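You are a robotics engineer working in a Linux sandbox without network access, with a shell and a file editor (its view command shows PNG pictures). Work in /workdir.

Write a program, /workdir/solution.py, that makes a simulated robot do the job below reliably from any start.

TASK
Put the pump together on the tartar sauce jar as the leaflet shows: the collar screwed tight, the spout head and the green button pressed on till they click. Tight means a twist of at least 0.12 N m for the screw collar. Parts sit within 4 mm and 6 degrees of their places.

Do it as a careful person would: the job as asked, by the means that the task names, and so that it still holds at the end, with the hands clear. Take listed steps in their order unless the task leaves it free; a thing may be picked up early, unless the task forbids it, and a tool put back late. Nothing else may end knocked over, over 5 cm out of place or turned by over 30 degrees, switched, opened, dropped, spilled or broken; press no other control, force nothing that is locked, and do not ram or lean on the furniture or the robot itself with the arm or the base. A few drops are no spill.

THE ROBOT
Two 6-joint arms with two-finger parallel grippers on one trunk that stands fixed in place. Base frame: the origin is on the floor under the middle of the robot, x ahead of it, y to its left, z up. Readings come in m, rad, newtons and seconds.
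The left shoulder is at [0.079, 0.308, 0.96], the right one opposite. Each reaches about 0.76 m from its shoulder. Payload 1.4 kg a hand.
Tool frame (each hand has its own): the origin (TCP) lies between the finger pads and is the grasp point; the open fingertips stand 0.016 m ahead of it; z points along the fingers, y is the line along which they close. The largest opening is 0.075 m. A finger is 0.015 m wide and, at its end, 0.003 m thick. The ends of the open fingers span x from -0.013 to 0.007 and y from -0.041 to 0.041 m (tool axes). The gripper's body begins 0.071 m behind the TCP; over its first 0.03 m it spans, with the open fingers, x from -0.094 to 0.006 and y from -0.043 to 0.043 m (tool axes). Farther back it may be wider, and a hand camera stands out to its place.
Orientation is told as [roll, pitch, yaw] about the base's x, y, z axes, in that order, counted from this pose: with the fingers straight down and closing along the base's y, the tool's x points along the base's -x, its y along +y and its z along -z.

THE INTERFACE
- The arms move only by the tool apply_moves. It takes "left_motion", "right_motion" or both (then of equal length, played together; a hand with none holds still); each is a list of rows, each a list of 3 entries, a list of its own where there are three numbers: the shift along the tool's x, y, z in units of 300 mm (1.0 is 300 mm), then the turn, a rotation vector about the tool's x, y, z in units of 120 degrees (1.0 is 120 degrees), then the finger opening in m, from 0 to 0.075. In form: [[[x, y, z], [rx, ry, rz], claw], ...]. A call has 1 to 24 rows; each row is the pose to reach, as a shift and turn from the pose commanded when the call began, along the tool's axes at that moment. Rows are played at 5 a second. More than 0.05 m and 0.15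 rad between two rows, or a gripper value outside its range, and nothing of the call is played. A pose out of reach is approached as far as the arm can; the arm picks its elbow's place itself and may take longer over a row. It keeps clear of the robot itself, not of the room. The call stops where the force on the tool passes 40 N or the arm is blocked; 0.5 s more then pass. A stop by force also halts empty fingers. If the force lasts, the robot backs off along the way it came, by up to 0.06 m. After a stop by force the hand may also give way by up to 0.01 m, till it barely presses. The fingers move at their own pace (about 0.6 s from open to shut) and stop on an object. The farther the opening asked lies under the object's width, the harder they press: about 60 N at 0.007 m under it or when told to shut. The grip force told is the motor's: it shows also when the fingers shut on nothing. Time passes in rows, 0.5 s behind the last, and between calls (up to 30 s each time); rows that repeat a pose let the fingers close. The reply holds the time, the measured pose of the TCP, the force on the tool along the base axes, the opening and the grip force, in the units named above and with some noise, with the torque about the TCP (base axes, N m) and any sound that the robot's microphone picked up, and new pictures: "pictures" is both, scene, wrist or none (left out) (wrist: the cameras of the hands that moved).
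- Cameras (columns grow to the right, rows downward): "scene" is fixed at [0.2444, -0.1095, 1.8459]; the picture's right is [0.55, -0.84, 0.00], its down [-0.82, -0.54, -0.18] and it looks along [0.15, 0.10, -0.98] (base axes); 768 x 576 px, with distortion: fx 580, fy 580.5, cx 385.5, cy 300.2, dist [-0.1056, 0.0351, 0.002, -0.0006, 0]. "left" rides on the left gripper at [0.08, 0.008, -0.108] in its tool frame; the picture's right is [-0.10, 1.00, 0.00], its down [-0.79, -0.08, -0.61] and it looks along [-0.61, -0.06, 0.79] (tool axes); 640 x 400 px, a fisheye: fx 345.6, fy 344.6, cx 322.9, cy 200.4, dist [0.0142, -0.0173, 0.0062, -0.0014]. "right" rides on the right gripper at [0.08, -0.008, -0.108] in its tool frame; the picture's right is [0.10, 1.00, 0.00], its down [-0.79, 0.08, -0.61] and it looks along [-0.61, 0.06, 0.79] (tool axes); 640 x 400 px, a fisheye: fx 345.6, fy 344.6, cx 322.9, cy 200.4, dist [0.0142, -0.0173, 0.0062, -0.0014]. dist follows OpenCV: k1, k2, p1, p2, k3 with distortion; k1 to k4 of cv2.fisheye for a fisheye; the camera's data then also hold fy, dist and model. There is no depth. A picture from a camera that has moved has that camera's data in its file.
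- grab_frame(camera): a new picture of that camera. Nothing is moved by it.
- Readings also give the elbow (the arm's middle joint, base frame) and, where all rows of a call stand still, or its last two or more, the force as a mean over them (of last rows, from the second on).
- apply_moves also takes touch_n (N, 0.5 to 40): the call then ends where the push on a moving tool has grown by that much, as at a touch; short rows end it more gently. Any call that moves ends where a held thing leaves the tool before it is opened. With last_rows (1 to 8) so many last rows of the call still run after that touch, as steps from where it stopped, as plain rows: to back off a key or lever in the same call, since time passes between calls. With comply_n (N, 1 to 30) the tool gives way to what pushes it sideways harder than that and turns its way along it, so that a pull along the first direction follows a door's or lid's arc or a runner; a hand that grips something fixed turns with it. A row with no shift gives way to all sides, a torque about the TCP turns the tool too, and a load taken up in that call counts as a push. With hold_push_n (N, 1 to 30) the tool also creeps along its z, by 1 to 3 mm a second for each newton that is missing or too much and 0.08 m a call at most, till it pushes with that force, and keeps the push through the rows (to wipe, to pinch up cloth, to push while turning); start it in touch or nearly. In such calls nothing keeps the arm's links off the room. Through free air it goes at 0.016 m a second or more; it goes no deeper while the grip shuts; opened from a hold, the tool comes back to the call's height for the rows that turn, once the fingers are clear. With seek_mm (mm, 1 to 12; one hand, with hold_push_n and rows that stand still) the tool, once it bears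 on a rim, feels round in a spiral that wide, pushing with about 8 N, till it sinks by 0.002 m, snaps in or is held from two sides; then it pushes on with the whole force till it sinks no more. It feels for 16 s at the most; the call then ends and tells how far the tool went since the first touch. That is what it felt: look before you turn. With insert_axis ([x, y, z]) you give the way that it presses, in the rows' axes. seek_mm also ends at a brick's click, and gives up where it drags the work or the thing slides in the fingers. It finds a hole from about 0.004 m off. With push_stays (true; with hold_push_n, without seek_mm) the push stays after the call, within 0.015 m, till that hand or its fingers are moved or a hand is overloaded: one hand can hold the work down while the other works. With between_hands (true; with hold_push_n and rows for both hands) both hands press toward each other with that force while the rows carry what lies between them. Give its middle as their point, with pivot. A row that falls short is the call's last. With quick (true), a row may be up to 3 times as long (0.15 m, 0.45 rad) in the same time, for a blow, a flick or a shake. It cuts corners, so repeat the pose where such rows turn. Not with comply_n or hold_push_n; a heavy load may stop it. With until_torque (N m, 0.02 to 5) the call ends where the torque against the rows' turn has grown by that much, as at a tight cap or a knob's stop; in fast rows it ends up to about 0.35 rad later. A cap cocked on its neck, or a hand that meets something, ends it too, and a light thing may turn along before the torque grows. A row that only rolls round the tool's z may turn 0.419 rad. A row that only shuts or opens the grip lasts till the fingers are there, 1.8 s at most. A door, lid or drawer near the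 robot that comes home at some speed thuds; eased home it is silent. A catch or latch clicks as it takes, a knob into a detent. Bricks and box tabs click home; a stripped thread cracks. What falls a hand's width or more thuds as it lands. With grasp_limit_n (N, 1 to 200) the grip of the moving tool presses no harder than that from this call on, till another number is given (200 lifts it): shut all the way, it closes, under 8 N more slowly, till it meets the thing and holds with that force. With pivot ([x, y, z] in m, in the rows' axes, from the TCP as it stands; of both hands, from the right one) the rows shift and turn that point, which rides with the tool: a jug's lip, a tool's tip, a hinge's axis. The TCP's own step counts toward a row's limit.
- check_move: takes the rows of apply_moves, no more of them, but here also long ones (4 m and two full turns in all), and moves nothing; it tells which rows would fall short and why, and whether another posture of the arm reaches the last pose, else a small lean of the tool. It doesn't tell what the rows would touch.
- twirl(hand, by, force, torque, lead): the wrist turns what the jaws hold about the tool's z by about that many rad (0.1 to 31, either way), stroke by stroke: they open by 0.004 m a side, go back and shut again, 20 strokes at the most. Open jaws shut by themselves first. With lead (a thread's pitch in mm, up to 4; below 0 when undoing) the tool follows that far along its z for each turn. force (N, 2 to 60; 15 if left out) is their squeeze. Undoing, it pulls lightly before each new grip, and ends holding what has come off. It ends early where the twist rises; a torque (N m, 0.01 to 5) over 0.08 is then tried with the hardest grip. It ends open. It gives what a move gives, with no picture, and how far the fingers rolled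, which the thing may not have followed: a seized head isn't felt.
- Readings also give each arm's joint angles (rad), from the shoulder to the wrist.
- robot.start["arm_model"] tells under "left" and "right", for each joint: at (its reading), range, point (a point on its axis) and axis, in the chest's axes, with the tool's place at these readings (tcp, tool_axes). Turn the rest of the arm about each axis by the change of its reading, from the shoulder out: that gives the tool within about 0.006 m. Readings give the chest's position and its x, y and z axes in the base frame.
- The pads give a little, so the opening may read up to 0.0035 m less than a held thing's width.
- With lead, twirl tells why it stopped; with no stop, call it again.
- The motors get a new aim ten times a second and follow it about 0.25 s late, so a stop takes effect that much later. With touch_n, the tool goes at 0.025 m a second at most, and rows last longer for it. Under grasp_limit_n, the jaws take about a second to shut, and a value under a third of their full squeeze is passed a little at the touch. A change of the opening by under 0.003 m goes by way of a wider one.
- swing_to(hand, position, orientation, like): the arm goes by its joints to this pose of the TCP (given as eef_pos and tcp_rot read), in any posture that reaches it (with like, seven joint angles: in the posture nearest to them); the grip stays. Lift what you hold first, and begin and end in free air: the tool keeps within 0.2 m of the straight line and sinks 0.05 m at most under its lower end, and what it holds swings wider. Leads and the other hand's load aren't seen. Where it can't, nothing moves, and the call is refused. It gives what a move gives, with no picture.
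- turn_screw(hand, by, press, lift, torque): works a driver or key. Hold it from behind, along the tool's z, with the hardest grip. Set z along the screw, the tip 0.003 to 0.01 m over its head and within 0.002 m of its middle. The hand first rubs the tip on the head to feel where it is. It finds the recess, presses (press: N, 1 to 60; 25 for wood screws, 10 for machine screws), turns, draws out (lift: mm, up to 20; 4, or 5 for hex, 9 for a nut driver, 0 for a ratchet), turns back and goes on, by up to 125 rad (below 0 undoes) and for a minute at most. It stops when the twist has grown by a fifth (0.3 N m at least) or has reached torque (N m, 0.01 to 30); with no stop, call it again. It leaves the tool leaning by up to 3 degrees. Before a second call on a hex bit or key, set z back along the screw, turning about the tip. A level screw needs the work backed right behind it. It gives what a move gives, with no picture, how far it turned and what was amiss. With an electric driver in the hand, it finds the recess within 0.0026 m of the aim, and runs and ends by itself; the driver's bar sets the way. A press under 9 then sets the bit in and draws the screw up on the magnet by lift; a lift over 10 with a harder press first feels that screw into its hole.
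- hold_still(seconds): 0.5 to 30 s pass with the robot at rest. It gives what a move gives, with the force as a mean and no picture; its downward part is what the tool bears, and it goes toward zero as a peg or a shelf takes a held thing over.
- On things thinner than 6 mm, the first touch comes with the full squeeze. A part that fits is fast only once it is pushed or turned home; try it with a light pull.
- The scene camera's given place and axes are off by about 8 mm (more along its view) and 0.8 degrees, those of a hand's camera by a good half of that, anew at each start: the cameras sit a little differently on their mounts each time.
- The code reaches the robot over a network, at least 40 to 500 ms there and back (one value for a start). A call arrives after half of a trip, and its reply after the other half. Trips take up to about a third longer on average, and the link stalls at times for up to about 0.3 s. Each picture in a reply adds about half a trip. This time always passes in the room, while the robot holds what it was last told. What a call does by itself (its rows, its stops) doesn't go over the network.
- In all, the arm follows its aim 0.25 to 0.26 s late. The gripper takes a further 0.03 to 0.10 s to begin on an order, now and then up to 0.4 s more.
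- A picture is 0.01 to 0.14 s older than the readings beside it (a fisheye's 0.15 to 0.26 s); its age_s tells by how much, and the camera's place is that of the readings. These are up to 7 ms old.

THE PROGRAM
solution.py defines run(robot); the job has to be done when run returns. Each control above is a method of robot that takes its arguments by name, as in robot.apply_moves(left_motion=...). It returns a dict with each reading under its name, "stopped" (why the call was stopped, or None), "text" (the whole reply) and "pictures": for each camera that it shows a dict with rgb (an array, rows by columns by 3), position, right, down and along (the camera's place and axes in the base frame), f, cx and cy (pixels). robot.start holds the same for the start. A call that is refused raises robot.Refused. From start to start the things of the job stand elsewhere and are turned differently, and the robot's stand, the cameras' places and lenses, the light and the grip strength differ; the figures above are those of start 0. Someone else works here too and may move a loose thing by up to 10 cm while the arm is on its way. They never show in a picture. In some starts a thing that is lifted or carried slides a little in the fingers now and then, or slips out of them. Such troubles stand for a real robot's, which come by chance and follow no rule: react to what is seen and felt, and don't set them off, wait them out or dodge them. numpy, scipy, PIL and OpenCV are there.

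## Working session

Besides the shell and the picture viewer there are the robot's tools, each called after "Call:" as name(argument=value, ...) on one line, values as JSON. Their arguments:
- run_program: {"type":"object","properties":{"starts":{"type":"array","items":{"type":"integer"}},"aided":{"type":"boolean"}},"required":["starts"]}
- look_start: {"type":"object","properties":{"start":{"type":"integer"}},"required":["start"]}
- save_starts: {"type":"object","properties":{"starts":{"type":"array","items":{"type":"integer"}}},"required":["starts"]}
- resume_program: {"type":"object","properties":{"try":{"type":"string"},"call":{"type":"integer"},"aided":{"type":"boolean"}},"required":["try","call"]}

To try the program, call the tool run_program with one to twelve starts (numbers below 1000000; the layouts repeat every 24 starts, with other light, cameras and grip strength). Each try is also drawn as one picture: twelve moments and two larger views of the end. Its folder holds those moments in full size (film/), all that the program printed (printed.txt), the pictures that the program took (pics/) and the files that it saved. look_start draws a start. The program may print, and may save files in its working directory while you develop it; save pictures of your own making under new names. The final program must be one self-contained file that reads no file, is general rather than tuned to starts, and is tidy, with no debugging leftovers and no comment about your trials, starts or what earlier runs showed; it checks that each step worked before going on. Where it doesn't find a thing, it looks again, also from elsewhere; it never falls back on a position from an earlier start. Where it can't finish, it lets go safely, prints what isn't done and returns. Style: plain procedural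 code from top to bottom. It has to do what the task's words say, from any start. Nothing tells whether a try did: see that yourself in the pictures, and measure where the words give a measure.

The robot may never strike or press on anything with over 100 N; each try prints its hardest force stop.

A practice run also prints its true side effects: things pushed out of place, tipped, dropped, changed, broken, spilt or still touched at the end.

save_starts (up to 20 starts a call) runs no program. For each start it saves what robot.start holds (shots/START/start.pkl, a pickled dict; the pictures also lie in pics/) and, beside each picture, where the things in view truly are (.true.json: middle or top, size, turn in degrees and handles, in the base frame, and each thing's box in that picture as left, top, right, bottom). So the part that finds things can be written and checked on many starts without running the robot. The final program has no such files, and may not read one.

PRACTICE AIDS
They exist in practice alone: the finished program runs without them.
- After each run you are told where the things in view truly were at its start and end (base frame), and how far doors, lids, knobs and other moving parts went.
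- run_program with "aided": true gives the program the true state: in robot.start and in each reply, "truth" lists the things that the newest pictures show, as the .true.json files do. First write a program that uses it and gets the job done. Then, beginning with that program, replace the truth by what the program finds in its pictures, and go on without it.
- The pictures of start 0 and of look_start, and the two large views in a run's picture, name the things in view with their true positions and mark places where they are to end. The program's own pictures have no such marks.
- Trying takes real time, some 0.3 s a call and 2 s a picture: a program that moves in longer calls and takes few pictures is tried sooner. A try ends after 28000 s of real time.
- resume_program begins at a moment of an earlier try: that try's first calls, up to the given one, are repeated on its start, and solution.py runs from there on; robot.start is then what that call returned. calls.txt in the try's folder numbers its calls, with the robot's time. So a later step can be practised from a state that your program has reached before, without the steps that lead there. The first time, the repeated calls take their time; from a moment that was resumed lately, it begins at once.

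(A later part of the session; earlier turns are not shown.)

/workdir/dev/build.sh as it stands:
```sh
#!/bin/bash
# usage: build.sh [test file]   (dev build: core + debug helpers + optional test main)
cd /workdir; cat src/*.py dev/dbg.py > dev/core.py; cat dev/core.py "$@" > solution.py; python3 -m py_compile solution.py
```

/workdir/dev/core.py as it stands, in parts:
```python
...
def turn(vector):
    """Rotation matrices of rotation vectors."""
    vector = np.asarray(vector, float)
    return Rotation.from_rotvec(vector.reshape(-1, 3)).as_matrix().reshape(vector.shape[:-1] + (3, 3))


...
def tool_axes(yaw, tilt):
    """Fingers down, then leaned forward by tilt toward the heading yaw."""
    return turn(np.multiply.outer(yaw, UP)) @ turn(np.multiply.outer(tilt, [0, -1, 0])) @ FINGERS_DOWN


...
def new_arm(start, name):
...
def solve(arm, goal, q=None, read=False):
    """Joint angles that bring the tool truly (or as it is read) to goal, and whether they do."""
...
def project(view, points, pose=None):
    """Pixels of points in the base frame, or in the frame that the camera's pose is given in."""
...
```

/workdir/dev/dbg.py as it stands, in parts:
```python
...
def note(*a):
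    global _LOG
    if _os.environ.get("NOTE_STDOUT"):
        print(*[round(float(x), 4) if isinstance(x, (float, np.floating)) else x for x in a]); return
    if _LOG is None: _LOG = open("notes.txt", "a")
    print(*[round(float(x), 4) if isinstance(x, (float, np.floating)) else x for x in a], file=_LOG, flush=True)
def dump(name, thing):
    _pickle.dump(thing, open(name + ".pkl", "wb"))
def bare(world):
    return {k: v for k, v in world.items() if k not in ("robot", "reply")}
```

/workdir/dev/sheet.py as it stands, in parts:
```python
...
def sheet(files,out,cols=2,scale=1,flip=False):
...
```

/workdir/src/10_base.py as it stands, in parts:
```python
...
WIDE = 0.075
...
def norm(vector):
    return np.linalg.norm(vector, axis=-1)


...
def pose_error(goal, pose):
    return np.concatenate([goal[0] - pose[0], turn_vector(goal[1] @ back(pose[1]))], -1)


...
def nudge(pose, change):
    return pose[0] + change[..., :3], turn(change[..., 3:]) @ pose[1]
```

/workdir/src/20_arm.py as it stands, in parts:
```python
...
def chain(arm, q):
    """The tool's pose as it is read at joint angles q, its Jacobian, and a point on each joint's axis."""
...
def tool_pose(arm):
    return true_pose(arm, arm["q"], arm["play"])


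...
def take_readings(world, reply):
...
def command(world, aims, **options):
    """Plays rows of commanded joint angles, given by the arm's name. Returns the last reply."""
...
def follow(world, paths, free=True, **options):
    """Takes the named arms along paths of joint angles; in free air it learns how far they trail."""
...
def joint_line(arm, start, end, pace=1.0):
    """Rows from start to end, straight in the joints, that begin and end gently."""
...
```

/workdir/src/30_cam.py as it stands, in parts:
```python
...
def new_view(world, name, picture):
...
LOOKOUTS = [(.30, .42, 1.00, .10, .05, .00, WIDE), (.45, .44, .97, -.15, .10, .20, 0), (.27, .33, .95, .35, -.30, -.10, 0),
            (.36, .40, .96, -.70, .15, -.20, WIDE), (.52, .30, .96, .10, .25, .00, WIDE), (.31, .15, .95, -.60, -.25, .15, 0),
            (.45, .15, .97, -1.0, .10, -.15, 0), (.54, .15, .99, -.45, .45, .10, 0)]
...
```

```bash
cd /workdir && cat src/30_cam.py && cat dev/dbg.py dev/t_survey.py dev/sheet.py
```

```text
# ---------------------------------------------------------------- cameras and calibration

# A finger's outline in the tool's axes, with y counted outward from its pad.
FINGER_OUTLINE = np.array([[-32.7, .9, -15], [-6.5, 0, 15.3], [5.2, 0, 16], [6.2, 2.4, 16], [6, 7.4, -11], [6.2, 20, -42]]) / 1000
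FINGER_BLOCKS = np.array([[[x, y, z] for z, rear, thick in levels for x in (rear, 6.5) for y in (0, thick)]
                          for levels in ([(16, -7, 2.5), (-11, -31, 7.5)], [(-11, -31, 7.5), (-50, -62, 24)],
                                         [(-50, -62, 24), (-70, -94, 25)])]) / 1000
PALM_BLOCK = np.array([[x, y, z] for x in (-94, 8) for y in (-46, 46) for z in (-62, -125)]) / 1000
GRAIN_STEP = 0.0012
GRAIN_X, GRAIN_Y = np.arange(.26, .95, GRAIN_STEP), np.arange(-.66, .66, GRAIN_STEP)


def project(view, points, pose=None):
    """Pixels of points in the base frame, or in the frame that the camera's pose is given in."""
    position, axes = pose or view["pose"]
    local, k = (points - position) @ axes, view["dist"]
    if view["model"] == "fisheye":
        radius = np.hypot(local[..., 0], local[..., 1]) + 1e-12
        angle = np.arctan2(radius, local[..., 2])
        square = np.minimum(angle * angle, 2.2)
        scale = angle * (1 + square * (k[0] + square * (k[1] + square * (k[2] + square * k[3])))) / radius
        x, y = local[..., 0] * scale, local[..., 1] * scale
    else:
        depth = np.maximum(local[..., 2], 1e-3)
        a, b = local[..., 0] / depth, local[..., 1] / depth
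        square = np.minimum(a * a + b * b, 2)
        scale = 1 + square * (k[0] + square * (k[1] + square * k[4]))
        x = a * scale + 2 * k[2] * a * b + k[3] * (square + 2 * a * a)
        y = b * scale + 2 * k[3] * a * b + k[2] * (square + 2 * b * b)
    return np.stack([view["f"] * x + view["cx"], view["fy"] * y + view["cy"]], -1)


def sight_lines(view, pixels):
    """Directions of pixels in the base frame."""
    matrix = np.array([[view["f"], 0, view["cx"]], [0, view["fy"], view["cy"]], [0, 0, 1]])
    undo = cv2.fisheye.undistortPoints if view["model"] == "fisheye" else cv2.undistortPoints
    flat = undo(np.asarray(pixels, float).reshape(-1, 1, 2), matrix, np.array(view["dist"], float)).reshape(-1, 2)
    return unit(np.c_[flat, np.ones(len(flat))]) @ view["pose"][1].T


def on_level(view, pixels, height):
    lines = sight_lines(view, pixels)
    return view["pose"][0] + lines * ((height - view["pose"][0][2]) / np.minimum(lines[:, 2], -1e-3))[:, None]


def sample(image, pixels):
    """The image's values at pixels, and zero outside of it."""
    flat = np.asarray(pixels, np.float32).reshape(-1, 2)
    padded = np.resize(flat, (len(flat) // 1000 + 1, 1000, 2))
    values = cv2.remap(image, padded, None, cv2.INTER_LINEAR)
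    return values.reshape((-1,) + image.shape[2:])[:len(flat)].reshape(np.shape(pixels)[:-1] + image.shape[2:])


def paint_block(mask, view, corners, pose=None):
    """Fills in where a convex block shows in the picture."""
    shares = np.linspace(0, 1, 5)[:, None, None, None]
    pixels = project(view, (corners[:, None] * shares + corners[None] * (1 - shares)).reshape(-1, 3), pose)
    cv2.fillConvexPoly(mask, cv2.convexHull(np.round(np.clip(pixels, -3000, 3000)).astype(np.int32)), 1)


def hand_blocks(gap):
    return [(block + [0, gap / 2, 0]) * [1, side, 1] for block in FINGER_BLOCKS for side in (-1, 1)] + [PALM_BLOCK]


def fit_fingers(arm, views):
    """Finds where the camera truly sits on the hand from the outline of the open fingers."""
    image = np.log(np.median([view["rgb"].mean(-1) for view in views], axis=0) + 15)
    points, along = [], []
    for side in (-1, 1):
        outline = (FINGER_OUTLINE + [0, views[0]["gap"] / 2, 0]) * [1, side, 1]
        for first, second, count in zip(outline, outline[1:], (10, 4, 2, 8, 8)):
            points += list(np.linspace(first, second, count + 2)[1:-1])
            along += [(second - first) * side] * count
    points, along, spread = np.array(points), np.array(along), np.array([.004] * 3 + [.005] * 3)
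    change = np.zeros(6)
    for reach in (30, 20, 12, 6, 3, 2, 2):
        pose = nudge(arm["camera"], change)
        pixels = project(views[0], points, pose)
        normals = unit(project(views[0], points + along * .01, pose) - pixels)[:, ::-1] * [1, -1]
        offsets = np.arange(-reach - 1, reach + 1.01, .25)
        across = pixels[:, None] + offsets[:, None] * normals[:, None]
        values = map_coordinates(image, [across[..., 1], across[..., 0]], order=1, mode="nearest")
        rise, offsets = values[:, 6:] - values[:, :-6], offsets[3:-3]
        peak = np.maximum(rise - rise.max(1, keepdims=True) / 2, 0) * (np.abs(offsets - offsets[rise.argmax(1), None]) < 2)
        found = (peak * offsets).sum(1) / (peak.sum(1) + 1e-9)
        slopes = np.array([((project(views[0], points, nudge(pose, 1e-4 * e)) - pixels) * normals).sum(1) for e in np.eye(6)]).T / 1e-4
        step = np.zeros(6)
        for _ in range(6):
            weights = (rise.max(1) > .2) / (.1 + (found - slopes @ step) ** 2 / max(reach / 2, 1))
            step = np.linalg.solve(slopes.T * weights @ slopes + np.diag(spread ** -2), slopes.T * weights @ found - change / spread ** 2)
        change += step
    note("fingers", arm["name"], change * 1e3, "px", np.median(np.abs(found)))  #DBG
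    arm["camera"] = nudge(arm["camera"], change)


def new_view(world, name, picture):
    view = dict(picture, name=name)
    if name == "scene":
        axes = np.array([picture["right"], picture["down"], picture["along"]]).T
        view["pose"] = view["given"] = np.array(picture["position"]), turn(turn_vector(axes))
    else:
        arm = world["arms"][name]
        view.update(q=arm["q"], play=arm["play"], gap=arm["gap"])
    view["arms"] = {key: (arm["q"], arm["gap"]) for key, arm in world["arms"].items()}
    view["aim"] = world["arms"].get(name, {}).get("aim")  #DBG
    view["t"] = world["reply"]["t"]  #DBG
    return view


def expected_pose(world, view):
    if view["name"] == "scene":
        return view["given"]
    arm = world["arms"][view["name"]]
    return compose(true_pose(arm, view["q"], view["play"]), arm["camera"])


def mask_robot(world, view):
    """Notes in the view which pixels the robot itself doesn't cover."""
    covered = np.zeros(view["rgb"].shape[:2], np.uint8)
    box = np.array([[x, y, z] for x in (-1, 1) for y in (-1, 1) for z in (-1, 1)])
    for name, (q, gap) in view["arms"].items():
        arm = world["arms"][name]
        if name == view["name"]:
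            for block in hand_blocks(gap):
                paint_block(covered, view, block, arm["camera"])
            continue
        position, axes = true_pose(arm, q)
        stalk = np.vstack([box * .012 + [0, 0, -.135], box * .02 + arm["camera"][0] + [.008, 0, -.012]])
        blocks = [position + block @ axes.T for block in hand_blocks(gap) + [stalk]]
        joints = [*chain(arm, q)[2][1:4], position + axes @ [-.044, 0, -.15]]
        blocks += [np.vstack([first + box * .05, second + box * .05]) for first, second in zip(joints, joints[1:])]
        for block in blocks:
            if (((block - view["pose"][0]) @ view["pose"][1])[:, 2] > .01).all():
                paint_block(covered, view, block)
    view["clear"] = 1 - cv2.dilate(covered, np.ones((5, 5), np.uint8))


def find_grain(view):
    """Marks in the wood's grain, taken from the picture as if seen from straight above."""
    grid = np.stack(np.broadcast_arrays(GRAIN_X[:, None], GRAIN_Y[None], TABLE), -1).astype(np.float32)
    pixels = project(view, grid, tuple(part.astype(np.float32) for part in view["pose"])).astype(np.float32)
    blur = GRAIN_STEP * view["f"] / (view["pose"][0][2] - TABLE) / 4
    colours = cv2.remap(cv2.GaussianBlur(view["rgb"].astype(np.float32), (0, 0), blur), pixels, None, cv2.INTER_LINEAR)
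    wood = (colours[..., 0] - colours[..., 2] > .15 * colours[..., 0]) & (colours[..., 0] > 50) & (colours[..., 0] < 254)
    wood &= cv2.remap(view["clear"], pixels, None, cv2.INTER_NEAREST) > 0
    wood &= norm(grid[..., :2] - view["pose"][0][:2]) < 2.6 * (view["pose"][0][2] - TABLE)
    wood = cv2.erode(wood.astype(np.uint8), np.ones((7, 7), np.uint8))
    view["marks"], view["looks"] = np.zeros((0, 3)), np.zeros((0, 128), np.float32)
    left, top, width, height = cv2.boundingRect(wood)
    if min(width, height) < 30:
        return
    wood, grey = wood[top:top + height, left:left + width], np.log(colours[top:top + height, left:left + width].sum(-1) + 10)
    mean = cv2.blur(grey * wood, (31, 31)) / (cv2.blur(wood.astype(np.float32), (31, 31)) + 1e-6)
    grain = np.clip(128 + (grey - mean) * wood * 1500, 0, 255).astype(np.uint8)
    sift = cv2.SIFT_create(1200, contrastThreshold=0.02, enable_precise_upscale=True)
    marks = {mark.pt: mark for mark in sift.detect(grain, cv2.erode(wood, np.ones((7, 7), np.uint8)))}
    for mark in marks.values():
        mark.angle = 0
    if len(marks) > 10:
        marks, looks = sift.compute(grain, list(marks.values()))
        places = np.array([[GRAIN_X[top] + m.pt[1] * GRAIN_STEP, GRAIN_Y[left] + m.pt[0] * GRAIN_STEP, TABLE] for m in marks])
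        view["marks"], view["looks"] = unit(places - view["pose"][0]) @ view["pose"][1], unit(looks).astype(np.float32)


def ground(view, which=slice(None)):
    """Where the view's marks lie on the table, how that follows the camera's pose, and how surely."""
    position, axes = view["pose"]
    lines = view["marks"][which] @ axes.T
    reach = lines * ((TABLE - position[2]) / lines[:, 2])[:, None]
    flatten = (np.eye(3) - lines[:, :, None] / lines[:, 2, None, None] * UP)[:, :2]
    slopes = np.concatenate([flatten, flatten @ back(np.cross(np.eye(3), reach[:, None]))], -1)
    return (position + reach)[:, :2], slopes, np.maximum(norm(reach) / view["f"] / np.sqrt(-lines[:, 2]), GRAIN_STEP) * .7


def match_grain(view, places, looks, reach):
    """Indices of the view's marks and of the given ones that are the same spots of the table."""
    own, none = ground(view)[0], np.zeros(0, int)
    if min(len(own), len(places)) < 12:
        return none, none
    near = (np.abs(own[:, :1] - places[:, 0]) < reach) & (np.abs(own[:, 1:] - places[:, 1]) < reach)
    alike = np.where(near, view["looks"] @ looks.T, 0)
    best = alike.argmax(1)
    first = np.flatnonzero((alike.max(1) > .86) & (alike.argmax(0)[best] == np.arange(len(own))))
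    if len(first) < 12:
        return none, none
    fits = cv2.findHomography(own[first] * 1000, places[best[first]] * 1000, cv2.RANSAC, 1.5)[1]
    if fits is None or fits.sum() < max(12, .15 * len(first)):
        return none, none
    first = first[fits[:, 0] > 0]
    return first, best[first]


def error_slopes(arm, view):
    """How the camera's pose follows each of the arm's errors."""
    (position, axes), jacobian, _ = chain(arm, view["q"])
    seat = np.kron(np.eye(2), axes)
    slopes = np.hstack([seat, jacobian, jacobian * weight_arms(arm, view["q"]), -jacobian * view["play"], np.eye(6)[:, :3]])
    slopes[:3] += np.cross(slopes[3:].T, axes @ arm["camera"][0]).T
    return slopes


def register(world, views, reach):
    """Places the views by the table's grain, and refines the errors of the arms with them."""
    for view in views:
        view["pose"] = expected_pose(world, view)
        mask_robot(world, view)
        find_grain(view)
    ties = []
    for i, view in enumerate(views):
        ties.append((i, None, *match_grain(view, world["marks"], world["looks"], reach * (4 if view["name"] == "scene" else 1))))
        if not len(world["marks"]):
            ties += [(i, k, *match_grain(view, ground(views[k])[0], views[k]["looks"], reach)) for k in range(i)]
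    ties = [tie for tie in ties if len(tie[2])]
    arms, size, first = list(world["arms"].values()), len(ERROR_GUESS), 6 * len(views)
    known = np.concatenate([arm["errors"] for arm in arms])
    for slack in (20, 10, 5, 2, 1, 1, 1)[0 if reach > .02 else 2:]:
        matrix, pull = np.zeros((first + 2 * size,) * 2), np.zeros(first + 2 * size)

        def add(columns, slopes, misses, weights):
            matrix[np.ix_(columns, columns)] += slopes.T * weights @ slopes
            pull[columns] += slopes.T * weights @ misses

        for i, k, own, other in ties:
            places, slopes, spread = ground(views[i], own)
            columns = np.arange(6) + 6 * i
            if k is None:
                misses = world["marks"][other] - places
            else:
                other_places, other_slopes, other_spread = ground(views[k], other)
                misses, spread = other_places - places, np.hypot(spread, other_spread)
                slopes, columns = np.concatenate([slopes, -other_slopes], -1), np.r_[columns, np.arange(6) + 6 * k]
            weights = min(1, 60 / len(own)) / (spread ** 2 + (norm(misses) / slack) ** 2)
            add(columns, slopes.reshape(-1, len(columns)), misses.ravel(), np.repeat(weights, 2))
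        for i, view in enumerate(views):
            misses, columns = pose_error(expected_pose(world, view), view["pose"]), np.arange(6) + 6 * i
            if view["name"] == "scene":
                add(columns, np.eye(6), misses, np.array([.012] * 3 + [.012] * 3) ** -2)
                continue
            index = list(world["arms"]).index(view["name"])
            add(np.r_[columns, first + index * size + np.arange(size)], np.hstack([np.eye(6), -error_slopes(arms[index], view)]),
                misses, np.array([.0005] * 3 + [.002] * 3) ** -2)
        matrix[first:, first:] += world["sureness"]
        pull[first:] += world["sureness"] @ (known - np.concatenate([arm["errors"] for arm in arms]))
        step = np.linalg.solve(matrix, pull)
        for i, view in enumerate(views):
            view["pose"] = nudge(view["pose"], step[6 * i:6 * i + 6])
        for index, arm in enumerate(arms):
            arm["errors"] = arm["errors"] + step[first + index * size:first + (index + 1) * size]
    world["sureness"] = np.linalg.inv(np.linalg.inv(matrix)[first:, first:])
    for i, view in enumerate(views):
        view["ties"] = sum(len(tie[2]) for tie in ties if i in tie[:2])
        mask_robot(world, view)
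    if not len(world["marks"]) and ties:
        places = np.vstack([(ground(views[i], own)[0] + ground(views[k], other)[0]) / 2 for i, k, own, other in ties])
        looks = np.vstack([views[i]["looks"][own] + views[k]["looks"][other] for i, k, own, other in ties])
        kept = np.unique(np.round(places / .003), axis=0, return_index=True)[1]
        world["marks"], world["looks"] = places[kept], unit(looks[kept]).astype(np.float32)


# Poses for the first look round, for the left arm: the TCP, yaw, tilt, sideways lean, opening.
LOOKOUTS = [(.30, .42, 1.00, .10, .05, .00, WIDE), (.45, .44, .97, -.15, .10, .20, 0), (.27, .33, .95, .35, -.30, -.10, 0),
            (.36, .40, .96, -.70, .15, -.20, WIDE), (.52, .30, .96, .10, .25, .00, WIDE), (.31, .15, .95, -.60, -.25, .15, 0),
            (.45, .15, .97, -1.0, .10, -.15, 0), (.54, .15, .99, -.45, .45, .10, 0)]


def look_round(world):
    """Takes both cameras over the table and calibrates the arms by what they see."""
    views, count = [], len(LOOKOUTS)
    for step in range(count):
        paths = {}
        for name, arm in world["arms"].items():
            x, y, z, yaw, tilt, lean, arm["opening"] = LOOKOUTS[step if arm["side"] > 0 else count - 1 - step]
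            axes = turn([lean * arm["side"], 0, 0]) @ tool_axes(yaw * arm["side"], tilt)
            q = solve(arm, (np.array([x, y * arm["side"], z]), axes))[0]
            paths[name] = joint_line(arm, arm["q"], q) + [q] * 2
        pictures = follow(world, paths, pictures="wrist")["pictures"]
        views += [new_view(world, name, pictures[name]) for name in paths]
    for name, arm in world["arms"].items():
        fit_fingers(arm, [view for view in views if view["name"] == name and view["gap"] > WIDE - .001])
    register(world, views, .08)
    return views


def new_world(robot):
    world = dict(robot=robot, arms={name: new_arm(robot.start, name) for name in ("left", "right")},
                 sureness=np.diag(np.tile(ERROR_SPREAD, 2) ** -2), marks=np.zeros((0, 2)), looks=np.zeros((0, 128), np.float32))
    take_readings(world, robot.start)
    return world


import time as _time, pickle as _pickle, os as _os
np.set_printoptions(suppress=True, precision=2, linewidth=200)
_LOG = None
def note(*a):
    global _LOG
    if _os.environ.get("NOTE_STDOUT"):
        print(*[round(float(x), 4) if isinstance(x, (float, np.floating)) else x for x in a]); return
    if _LOG is None: _LOG = open("notes.txt", "a")
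    print(*[round(float(x), 4) if isinstance(x, (float, np.floating)) else x for x in a], file=_LOG, flush=True)
def dump(name, thing):
    _pickle.dump(thing, open(name + ".pkl", "wb"))
def bare(world):
    return {k: v for k, v in world.items() if k not in ("robot", "reply")}
def run(robot):
    world = new_world(robot)
    for arm in world["arms"].values():
        p, R = arm["tool"]
        swing(world, arm, solve(arm, (np.array([.3, .42 * arm["side"], 1.0]), tool_axes(0., .1)))[0])
    t = _time.process_time()
    views = look_round(world)
    note("cpu", _time.process_time() - t, [v["ties"] for v in views], len(world["marks"]))
    for v in views: note(v["name"], pose_error(expected_pose(world, v), v["pose"]) * 1e3)
    for a in world["arms"].values(): note(a["errors"] * 1e3, a["lag"] * 1e3)
    paths = {n: joint_line(a, a["q"], solve(a, (np.array([.2, .5 * a["side"], 1.0]), tool_axes(0.3 * a["side"], .1)))[0]) for n, a in world["arms"].items()}
    r = follow(world, paths, pictures="scene")
    v = new_view(world, "scene", r["pictures"]["scene"]); register(world, [v], .01); note("scene", v["ties"], pose_error(v["given"], v["pose"]) * 1e3)
    dump("survey", (bare(world), views + [v], r.get("truth"), {k: x for k, x in robot.start.items() if k != "pictures"}))
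import sys,cv2,numpy as np,os
def sheet(files,out,cols=2,scale=1,flip=False):
    ims=[]
    for f in files:
        im=cv2.imread(f) if isinstance(f,str) else f
        if flip: im=im[::-1,::-1].copy()
        if scale!=1: im=cv2.resize(im,None,fx=scale,fy=scale,interpolation=cv2.INTER_AREA if scale<1 else cv2.INTER_CUBIC)
        if isinstance(f,str): cv2.putText(im,os.path.basename(f)[:-4],(4,14),0,.45,(0,255,255),1)
        ims.append(im)
    H=max(i.shape[0] for i in ims);W=max(i.shape[1] for i in ims)
    rows=(len(ims)+cols-1)//cols;S=np.zeros((H*rows,W*cols,3),np.uint8)
    for k,im in enumerate(ims): S[k//cols*H:k//cols*H+im.shape[0],k%cols*W:k%cols*W+im.shape[1]]=im
    cv2.imwrite(out,S)
if __name__=='__main__':
    sheet(sys.argv[4:],'/workdir/pics/s.png',int(sys.argv[1]),float(sys.argv[2]),int(sys.argv[3]))
```

```bash
cd /workdir && sed -i 's/(.31, .15, .95, -.60, -.25, .15, 0)/(.31, .15, .95, -.60, -.12, .15, 0)/' src/30_cam.py && dev/build.sh dev/t_survey.py && cd dev && NOTE_STDOUT=1 python3 -c "
from core import *
import pickle
s=pickle.load(open('../shots/0/start.pkl','rb'))
for n in ('left','right'):
    arm=new_arm(s,n)
    for x,y,z,yaw,tilt,lean,o in LOOKOUTS:
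        axes = turn([lean * arm['side'], 0, 0]) @ tool_axes(yaw * arm['side'], tilt)
        print(n,solve(arm, (np.array([x, y * arm['side'], z]), axes)))
"
```

```text
left (array([-0.42,  0.1 ,  1.63,  1.36,  1.55, -0.32]), np.True_)
left (array([-0.24,  0.59,  1.09,  1.31,  1.73, -0.41]), np.True_)
left (array([-0.25,  0.24,  1.78,  1.44,  1.45,  0.07]), np.True_)
left (array([-0.37,  0.25,  1.6 ,  1.28,  1.25, -1.06]), np.True_)
left (array([-0.  ,  0.72,  0.89,  1.27,  1.6 ,  0.1 ]), np.True_)
left (array([0.61, 0.43, 1.46, 1.44, 1.69, 0.03]), np.True_)
left (array([ 0.35,  0.61,  1.04,  1.35,  1.37, -0.63]), np.True_)
left (array([ 0.33,  0.78,  0.69,  1.24,  1.6 , -0.15]), np.True_)
right (array([-0.42,  0.1 ,  1.63,  1.36,  1.56, -0.32]), np.True_)
right (array([-0.24,  0.59,  1.09,  1.31,  1.73, -0.41]), np.True_)
right (array([-0.25,  0.24,  1.78,  1.44,  1.45,  0.07]), np.True_)
right (array([-0.37,  0.25,  1.6 ,  1.28,  1.25, -1.06]), np.True_)
right (array([0.  , 0.72, 0.89, 1.27, 1.6 , 0.1 ]), np.True_)
right (array([0.61, 0.44, 1.46, 1.44, 1.69, 0.03]), np.True_)
right (array([ 0.35,  0.61,  1.04,  1.35,  1.37, -0.63]), np.True_)
right (array([ 0.33,  0.78,  0.69,  1.24,  1.6 , -0.15]), np.True_)
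```

Call:
run_program(starts=[0,1,2], aided=true)

```text
start 0: the program ran to its end; ended at 53 s after 11 calls; force stops 0; side effects: none; picture: runs/006_start0/film.png
truly, at the start (base frame, m): steel sauce jar middle [0.367, -0.1, 0.802], turned -96.0 degrees; square jar lid middle [0.529, 0.181, 0.765], turned 60.0 degrees; pump barrel middle [0.364, 0.005, 0.801], turned 110.0 degrees; valve ball middle [0.55, -0.198, 0.747], turned 39.0 degrees; pump spring middle [0.678, 0.112, 0.775], turned 150.0 degrees; pump plunger middle [0.575, -0.26, 0.8], turned -90.0 degrees; portion ring middle [0.469, -0.198, 0.745], turned -139.0 degrees; portion ring middle [0.613, -0.139, 0.745], turned 155.0 degrees; screw collar middle [0.385, -0.223, 0.763], turned -166.0 degrees; spout head middle [0.403, -0.48, 0.758], turned 146.0 degrees; push button middle [0.663, -0.272, 0.748], turned 142.0 degrees; grey pump board middle [0.489, 0.155, 0.755], turned -91.0 degrees; grey spout board middle [0.495, -0.325, 0.75], turned -90.0 degrees
truly, at the end (base frame, m): steel sauce jar middle [0.367, -0.1, 0.802], turned -96.0 degrees; square jar lid middle [0.529, 0.181, 0.765], turned 60.0 degrees; pump barrel middle [0.364, 0.005, 0.801], turned 110.0 degrees; valve ball middle [0.55, -0.198, 0.747], turned 39.0 degrees; pump spring middle [0.678, 0.112, 0.775], turned 150.0 degrees; pump plunger middle [0.575, -0.26, 0.8], turned -90.0 degrees; portion ring middle [0.469, -0.198, 0.745], turned -139.0 degrees; portion ring middle [0.613, -0.139, 0.745], turned 155.0 degrees; screw collar middle [0.385, -0.223, 0.763], turned -166.0 degrees; spout head middle [0.403, -0.48, 0.758], turned 146.0 degrees; push button middle [0.663, -0.272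, 0.748], turned 142.0 degrees; grey spout board middle [0.495, -0.325, 0.75], turned -90.0 degrees

start 1: the program ran to its end; ended at 58 s after 11 calls; force stops 0; side effects: none; picture: runs/006_start1/film.png
truly, at the start (base frame, m): steel sauce jar middle [0.619, -0.034, 0.802], turned 178.0 degrees; square jar lid middle [0.554, 0.259, 0.765], turned 32.0 degrees; pump barrel middle [0.346, 0.106, 0.807], turned 129.0 degrees; valve ball middle [0.311, -0.202, 0.747], turned -91.0 degrees; pump spring middle [0.348, -0.116, 0.775], turned 145.0 degrees; pump plunger middle [0.575, -0.21, 0.8], turned -90.0 degrees; portion ring middle [0.329, -0.015, 0.745], turned 140.0 degrees; portion ring middle [0.332, -0.258, 0.745], turned -150.0 degrees; screw collar middle [0.429, -0.332, 0.763], turned 10.0 degrees; spout head middle [0.439, -0.451, 0.758], turned 13.0 degrees; push button middle [0.51, -0.14, 0.748], turned 172.0 degrees; grey spout board middle [0.495, -0.275, 0.75], turned -90.0 degrees; grey pump board middle [0.525, 0.225, 0.755], turned -95.0 degrees
truly, at the end (base frame, m): steel sauce jar middle [0.619, -0.034, 0.802], turned 178.0 degrees; square jar lid middle [0.554, 0.259, 0.765], turned 32.0 degrees; pump barrel middle [0.346, 0.106, 0.807], turned 129.0 degrees; valve ball middle [0.311, -0.202, 0.747], turned -91.0 degrees; pump spring middle [0.348, -0.116, 0.775], turned 145.0 degrees; pump plunger middle [0.575, -0.21, 0.8], turned -90.0 degrees; portion ring middle [0.329, -0.015, 0.745], turned 140.0 degrees; portion ring middle [0.332, -0.258, 0.745], turned -150.0 degrees; screw collar middle [0.429, -0.332, 0.763], turned 10.0 degrees; spout head middle [0.439, -0.451, 0.758], turned 13.0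 degrees; push button middle [0.51, -0.14, 0.748], turned 172.0 degrees

start 2: the program ran to its end; ended at 52 s after 11 calls; force stops 0; side effects: none; picture: runs/006_start2/film.png
truly, at the start (base frame, m): steel sauce jar middle [0.53, 0.034, 0.802], turned 98.0 degrees; square jar lid middle [0.566, 0.251, 0.765], turned 80.0 degrees; pump barrel middle [0.488, 0.477, 0.807], turned 25.0 degrees; valve ball middle [0.565, 0.137, 0.747], turned 111.0 degrees; pump spring middle [0.319, 0.271, 0.783], turned -132.0 degrees; pump plunger middle [0.525, -0.11, 0.8], turned -90.0 degrees; portion ring middle [0.422, -0.335, 0.745], turned 125.0 degrees; portion ring middle [0.321, -0.117, 0.753], turned -18.0 degrees; screw collar middle [0.437, -0.121, 0.763], turned 30.0 degrees; spout head middle [0.341, 0.011, 0.758], turned -124.0 degrees; push button middle [0.277, -0.253, 0.748], turned -23.0 degrees; grey spout board middle [0.445, -0.175, 0.75], turned -90.0 degrees; grey pump board middle [0.452, 0.278, 0.755], turned -90.0 degrees
truly, at the end (base frame, m): steel sauce jar middle [0.53, 0.034, 0.802], turned 98.0 degrees; square jar lid middle [0.566, 0.251, 0.765], turned 80.0 degrees; pump barrel middle [0.488, 0.477, 0.807], turned 25.0 degrees; valve ball middle [0.565, 0.137, 0.747], turned 111.0 degrees; pump spring middle [0.319, 0.271, 0.783], turned -132.0 degrees; pump plunger middle [0.525, -0.11, 0.8], turned -90.0 degrees; portion ring middle [0.422, -0.335, 0.745], turned 125.0 degrees; portion ring middle [0.321, -0.117, 0.753], turned -18.0 degrees; screw collar middle [0.437, -0.121, 0.763], turned 30.0 degrees; spout head middle [0.341, 0.011, 0.758], turned -124.0 degrees; push button middle [0.277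, -0.253, 0.748], turned -23.0 degrees; grey pump board middle [0.452, 0.278, 0.755], turned -90.0 degrees
```

```bash
cd /workdir && cat runs/006_start0/notes.txt; for s in 1 2; do head -3 runs/006_start$s/notes.txt; tail -1 runs/006_start$s/notes.txt; done; cat runs/006_start0/calls.txt | cut -c1-200 | head -20
```

```text
fingers left [ -4.59   4.75   4.35 -14.12   1.86   3.38] px 0.1577
fingers right [ 2.37  0.69 -3.8  -1.57 -4.94  0.15] px 0.1246
cpu 20.0309 [389, 500, 445, 548, 85, 233, 139, 636, 528, 299, 333, 327, 365, 475, 499, 343] 1488
left [-0.12  0.26 -0.02  4.13  2.37 -0.98]
right [ 0.17 -0.19 -0.16  1.89 -0.55 -0.29]
left [ 0.1  -0.54 -0.3   3.92  0.6  -2.77]
right [0.17 0.34 0.   5.37 2.07 0.82]
left [-0.16  0.2   0.33  1.87  1.76  0.36]
right [ 0.04 -0.35  0.33  4.38  3.89  0.69]
left [-0.16  0.17  0.19  1.69  0.62 -2.52]
right [ 0.05  0.31  0.03 -1.98  0.49  1.55]
left [ 0.07 -0.11 -0.27  3.02  0.71  0.93]
right [-0.42 -0.01  0.01 -2.3   0.34  0.5 ]
left [-0.3   0.07 -0.05 -6.2   3.44  2.03]
right [-0.03  0.11 -0.05 -2.72  1.14 -3.99]
left [ 0.11 -0.35  0.05 -6.47  1.35 -0.29]
right [-0.12  0.07 -0.09 -4.13  1.27  0.46]
left [ 0.33  0.27  0.19 -3.24  0.51  3.5 ]
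right [ 0.29 -0.26  0.08 -3.12  0.75 -0.35]
[ -0.99   1.03  -2.77  -0.28  -5.85  16.45 -22.62   0.37  -1.94  63.92  14.49  -1.15   0.    -9.26 -23.72 -76.11 -38.9   -0.     3.64   0.7    0.1    0.88   2.25   2.34   1.23   0.19  -1.03] [[ -5.04 -21.43  -8.33  -7.88 -16.48  -8.95]
 [  6.27  18.63  11.96  10.53  11.73   7.51]]
[ -0.72  -0.5   -3.79  -0.27  -3.02 -21.85  23.65  -4.21  -1.72 -15.05  -0.13  -1.43   0.    -8.85 -23.29 -69.33 -41.67  -0.     3.26   0.7    0.01   0.63   1.9    2.13  -1.23  -0.19  -1.32] [[ -6.58 -19.38 -13.44 -16.14 -10.88 -14.41]
 [  7.45  16.61  14.1    5.76  14.32  10.79]]
scene 135 [ -1.84   6.29   7.32 -20.95  -2.05 -29.26]
fingers left [-2.08  1.99 -1.87  5.31 -3.13  0.9 ] px 0.1191
fingers right [ 1.12  6.42 -2.28 -9.23  3.2  10.36] px 0.1664
cpu 20.5061 [294, 210, 372, 277, 252, 319, 337, 305, 448, 218, 331, 240, 358, 261, 313, 271] 1559
scene 79 [  4.62   2.88   7.33  12.32   5.76 -13.47]
fingers left [-0.03 -0.22 -0.23 -5.13 -1.4   1.5 ] px 0.0958
fingers right [ 6.77  2.91  0.58 -2.03 -3.81  3.41] px 0.1338
cpu 19.0674 [337, 216, 198, 352, 343, 460, 204, 378, 168, 303, 257, 318, 258, 387, 222, 277] 1435
scene 95 [  6.13  -9.58 -13.56  -0.49  -1.25 -16.51]
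1 1.0 s swing_to
2 2.2 s swing_to
3 6.0 s apply_moves
4 8.8 s apply_moves
5 12.0 s apply_moves
6 15.8 s apply_moves
7 19.1 s apply_moves
8 22.9 s apply_moves
9 25.9 s apply_moves
10 28.6 s apply_moves
11 53.0 s apply_moves
```

View /workdir/runs/006_start0/film.png

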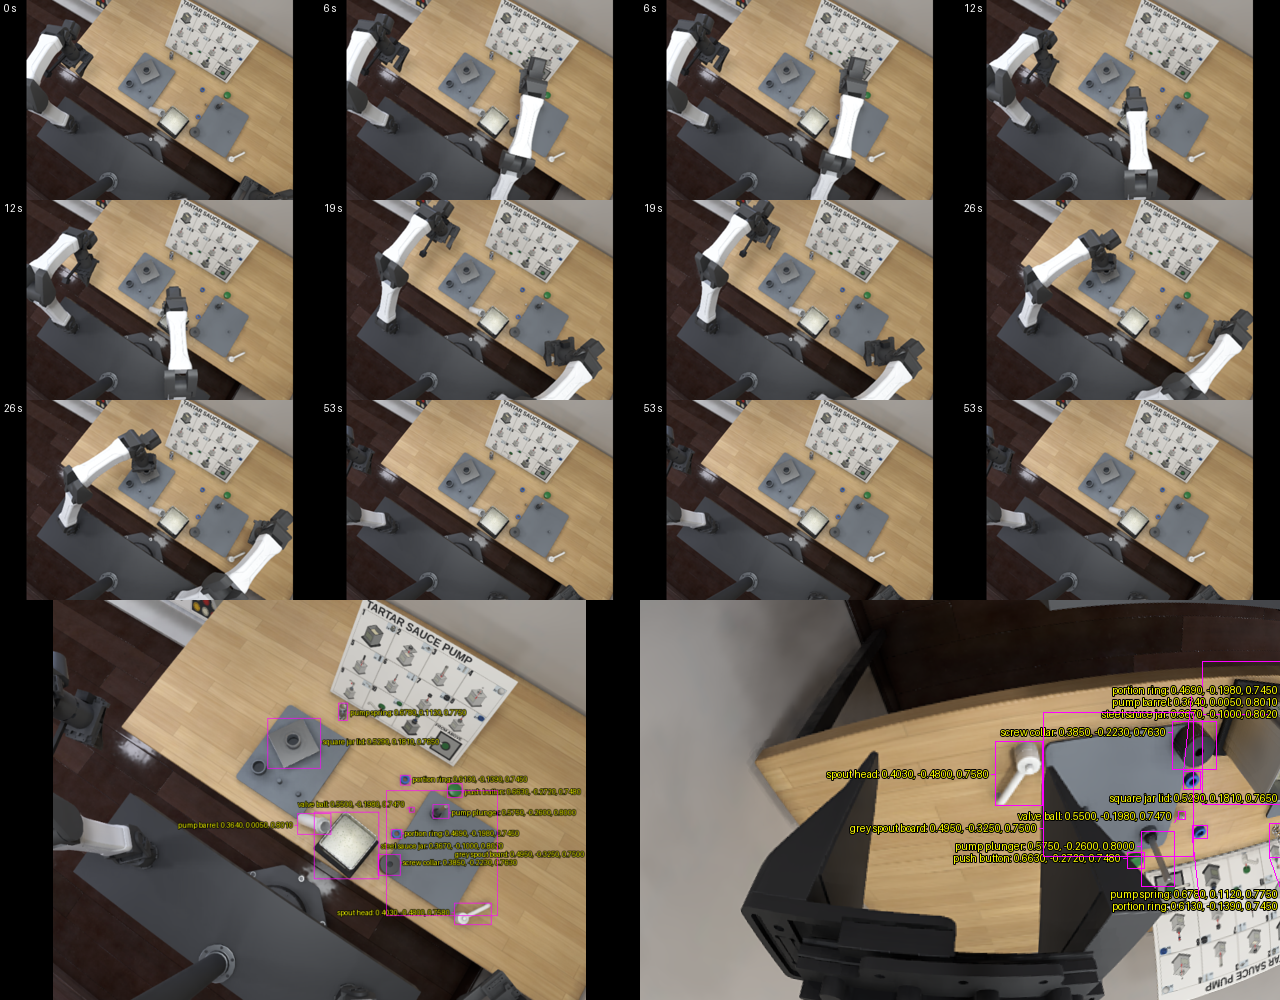

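```bash
cd /workdir/dev && cat > ov.py <<'E'
import sys,pickle
from core import *
from sheet import sheet
w,views,truth,start=pickle.load(open(sys.argv[1]+'/survey.pkl','rb'))
ims=[]
for v in views[:16]:
    im=v['rgb'][...,::-1].copy()
    for t in start['truth']:
        c=np.array(t['centre'])
        if ((c-v['pose'][0])@v['pose'][1])[2]<0: continue
        p=project(v,c)
        if np.abs(p).max()<2000: cv2.drawMarker(im,tuple(np.round(p).astype(int)),(0,0,255),cv2.MARKER_CROSS,9,1)
    im[v['clear']==0]//=2
    ims.append(im)
sheet(ims,'/workdir/pics/s.png',4,.7,1)
print(start['truth'][0])
E
python3 ov.py ../runs/006_start1
```

```text
{'name': 'steel sauce jar', 'centre': [0.619, -0.034, 0.802], 'size': [0.128, 0.128, 0.125], 'yaw': 178.0, 'tilt': 0, 'foot_top_z': [0.74, 0.865]}
```

View /workdir/pics/s.png

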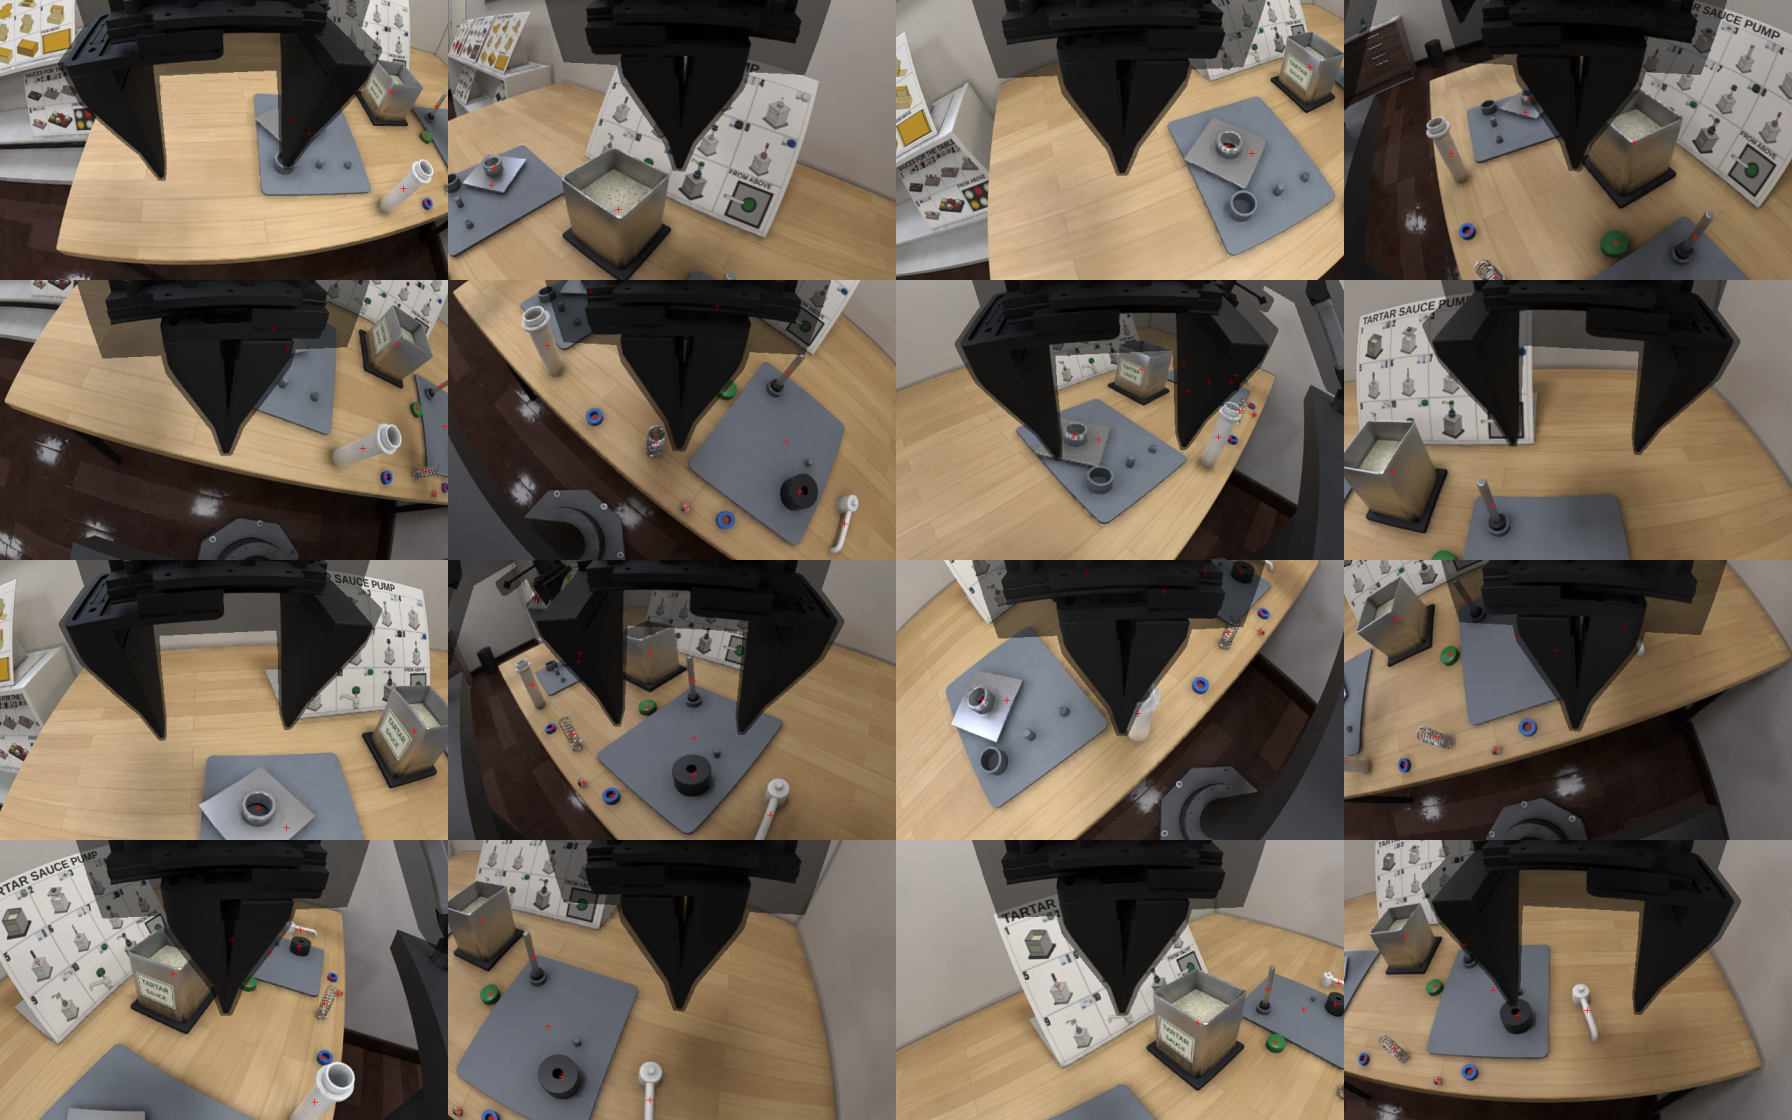

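```bash
cd /workdir && cat >> src/20_arm.py <<'E'
def tool_line(arm, goal, step=.012):
    """Rows that take the tool straight from where it is to goal."""
    start = tool_pose(arm)
    error = pose_error(goal, start)
    count = int(max(norm(error[:3]), norm(error[3:]) / 4) / step) + 1
    poses = nudge(start, np.linspace(0, 1, count + 1)[1:, None] * error)
    return list(solve(arm, poses, np.tile(arm["q"], (count, 1)))[0])


E
cat >> dev/dbg.py <<'E'
def resume(robot, path):
    got = _pickle.load(open("/workdir/runs/" + path + ".pkl", "rb"))
    world = got[0] if isinstance(got, tuple) else got
    world["robot"] = robot
    take_readings(world, robot.start)
    return world
def go(world, name, p, R, pictures=None, pace=1.0, opening=None):
    arm = world["arms"][name]
    if opening is not None: arm["opening"] = opening
    q, ok = solve(arm, (np.array(p, float), R))
    if not ok: note("NO IK", name, p)
    return follow(world, {name: joint_line(arm, arm["q"], q, pace) + [q] * 2}, **({"pictures": pictures} if pictures else {}))
def line(world, name, p, R=None, step=.012, opening=None, free=True, **o):
    arm = world["arms"][name]
    if opening is not None: arm["opening"] = opening
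    goal = np.array(p, float), tool_pose(arm)[1] if R is None else R
    rows = tool_line(arm, goal, step)
    r = follow(world, {name: rows + rows[-1:]}, free, **o)
    note("line", name, goal[0] * 1e3, "err", pose_error(goal, tool_pose(arm)) * 1e3, "F", arm["force"], "gap", arm["gap"])
    return r
def truth_of(r, name):
    return [t for t in r.get("truth", []) if name in t["name"]]
E
cat > dev/t_e1.py <<'E'
def run(robot):
    world = resume(robot, "006_start1/survey")
    L, R = world["arms"]["left"], world["arms"]["right"]
    shots = []
    def snap(name):
        shots.append(new_view(world, name, robot.grab_frame(camera=name)["pictures"][name]))
    # leaflet close-ups
    go(world, "right", (.42, -.2, 1.03), tool_axes(.4, .5), opening=WIDE)
    for p, yaw, tilt in [((.66, -.16, .97), .25, 1.0), ((.66, -.06, .97), .2, 1.0), ((.66, -.08, 1.05), .2, 1.15), ((.68, -.17, .90), .2, .95), ((.66, -.17, .97), .25, 1.0)]:
        go(world, "right", p, tool_axes(yaw, tilt)); snap("right")
    go(world, "right", (.40, -.06, .97), tool_axes(.6, .1))
    # friction ramp
    log = []
    a0 = R["q"].copy()
    for k in list(range(0, 34, 2)) + list(range(34, -30, -2)) + list(range(-30, 32, 2)):
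        command(world, {"right": [a0 + k * .001 * np.array([.5, 1, .8, .8, .7, .7])]})
        log.append((R["aim"] - a0, R["q"] - a0, R["force"]))
    dump("ramp", log)
    # jar
    ax = tool_axes(0., .5)
    go(world, "right", (.585, -.088, .92), ax, opening=.03)
    line(world, "right", (.60, -.088, .89), ax); snap("right")
    line(world, "right", (.60, -.088, .853), ax, step=.006); snap("right")
    R["opening"] = 0
    r = command(world, {"right": [R["aim"]] * 5}, pictures="both"); note("gap", R["gap"], R["force"], r["right_gripper_force"], truth_of(r, "sauce jar"))
    base = R["aim"].copy(); p0, R0 = chain(R, base)[0]
    for dx in (.01, .02, .03, .045, .06, .08, .1, .12):
        q = solve(R, (p0 + [-dx, 0, 0], R0), R["aim"], read=True)[0]
        r = command(world, {"right": list(np.linspace(R["aim"], q, 4)[1:]) + [q] * 2}, pictures="wrist")
        note(dx, pose_error(tool_pose(R), (np.array([.6, -.088, .853]), ax)) * 1e3, R["force"], [(t["centre"], t["yaw"], t["tilt"]) for t in truth_of(r, "sauce jar")])
    command(world, {"right": [R["q"]] * 2})
    R["opening"] = .03
    command(world, {"right": [R["aim"]] * 4})
    line(world, "right", tool_pose(R)[0] + [0, 0, .06], pictures="both")
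    dump("shots", (bare(world), shots))
E
dev/build.sh dev/t_e1.py
```

```text
(no output)
```

Call:
resume_program(try="006_start1", call=11, aided=true)

```text
start 1: the program ran to its end; ended at 201 s after 109 calls; force stops 0; side effects: none; picture: runs/007_start1/film.png
truly, at the start (base frame, m): steel sauce jar middle [0.619, -0.034, 0.802], turned 178.0 degrees; square jar lid middle [0.554, 0.259, 0.765], turned 32.0 degrees; pump barrel middle [0.346, 0.106, 0.807], turned 129.0 degrees; valve ball middle [0.311, -0.202, 0.747], turned -91.0 degrees; pump spring middle [0.348, -0.116, 0.775], turned 145.0 degrees; pump plunger middle [0.575, -0.21, 0.8], turned -90.0 degrees; portion ring middle [0.329, -0.015, 0.745], turned 140.0 degrees; portion ring middle [0.332, -0.258, 0.745], turned -150.0 degrees; screw collar middle [0.429, -0.332, 0.763], turned 10.0 degrees; spout head middle [0.439, -0.451, 0.758], turned 13.0 degrees; push button middle [0.51, -0.14, 0.748], turned 172.0 degrees; grey spout board middle [0.495, -0.275, 0.75], turned -90.0 degrees; grey pump board middle [0.525, 0.225, 0.755], turned -95.0 degrees
truly, at the end (base frame, m): steel sauce jar middle [0.53, -0.055, 0.802], turned 176.0 degrees; square jar lid middle [0.554, 0.259, 0.765], turned 32.0 degrees; pump barrel middle [0.346, 0.106, 0.807], turned 129.0 degrees; valve ball middle [0.311, -0.202, 0.747], turned -91.0 degrees; pump spring middle [0.348, -0.116, 0.775], turned 145.0 degrees; pump plunger middle [0.575, -0.21, 0.8], turned -90.0 degrees; portion ring middle [0.329, -0.015, 0.745], turned 140.0 degrees; portion ring middle [0.332, -0.258, 0.745], turned -150.0 degrees; screw collar middle [0.429, -0.332, 0.763], turned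 10.0 degrees; spout head middle [0.439, -0.451, 0.758], turned 13.0 degrees; push button middle [0.51, -0.14, 0.748], turned 172.0 degrees; grey spout board middle [0.495, -0.275, 0.75], turned -90.0 degrees; sauce pump leaflet middle [0.844, -0.039, 0.873], turned -89.0 degrees; grey pump board middle [0.525, 0.225, 0.755], turned -95.0 degrees
```

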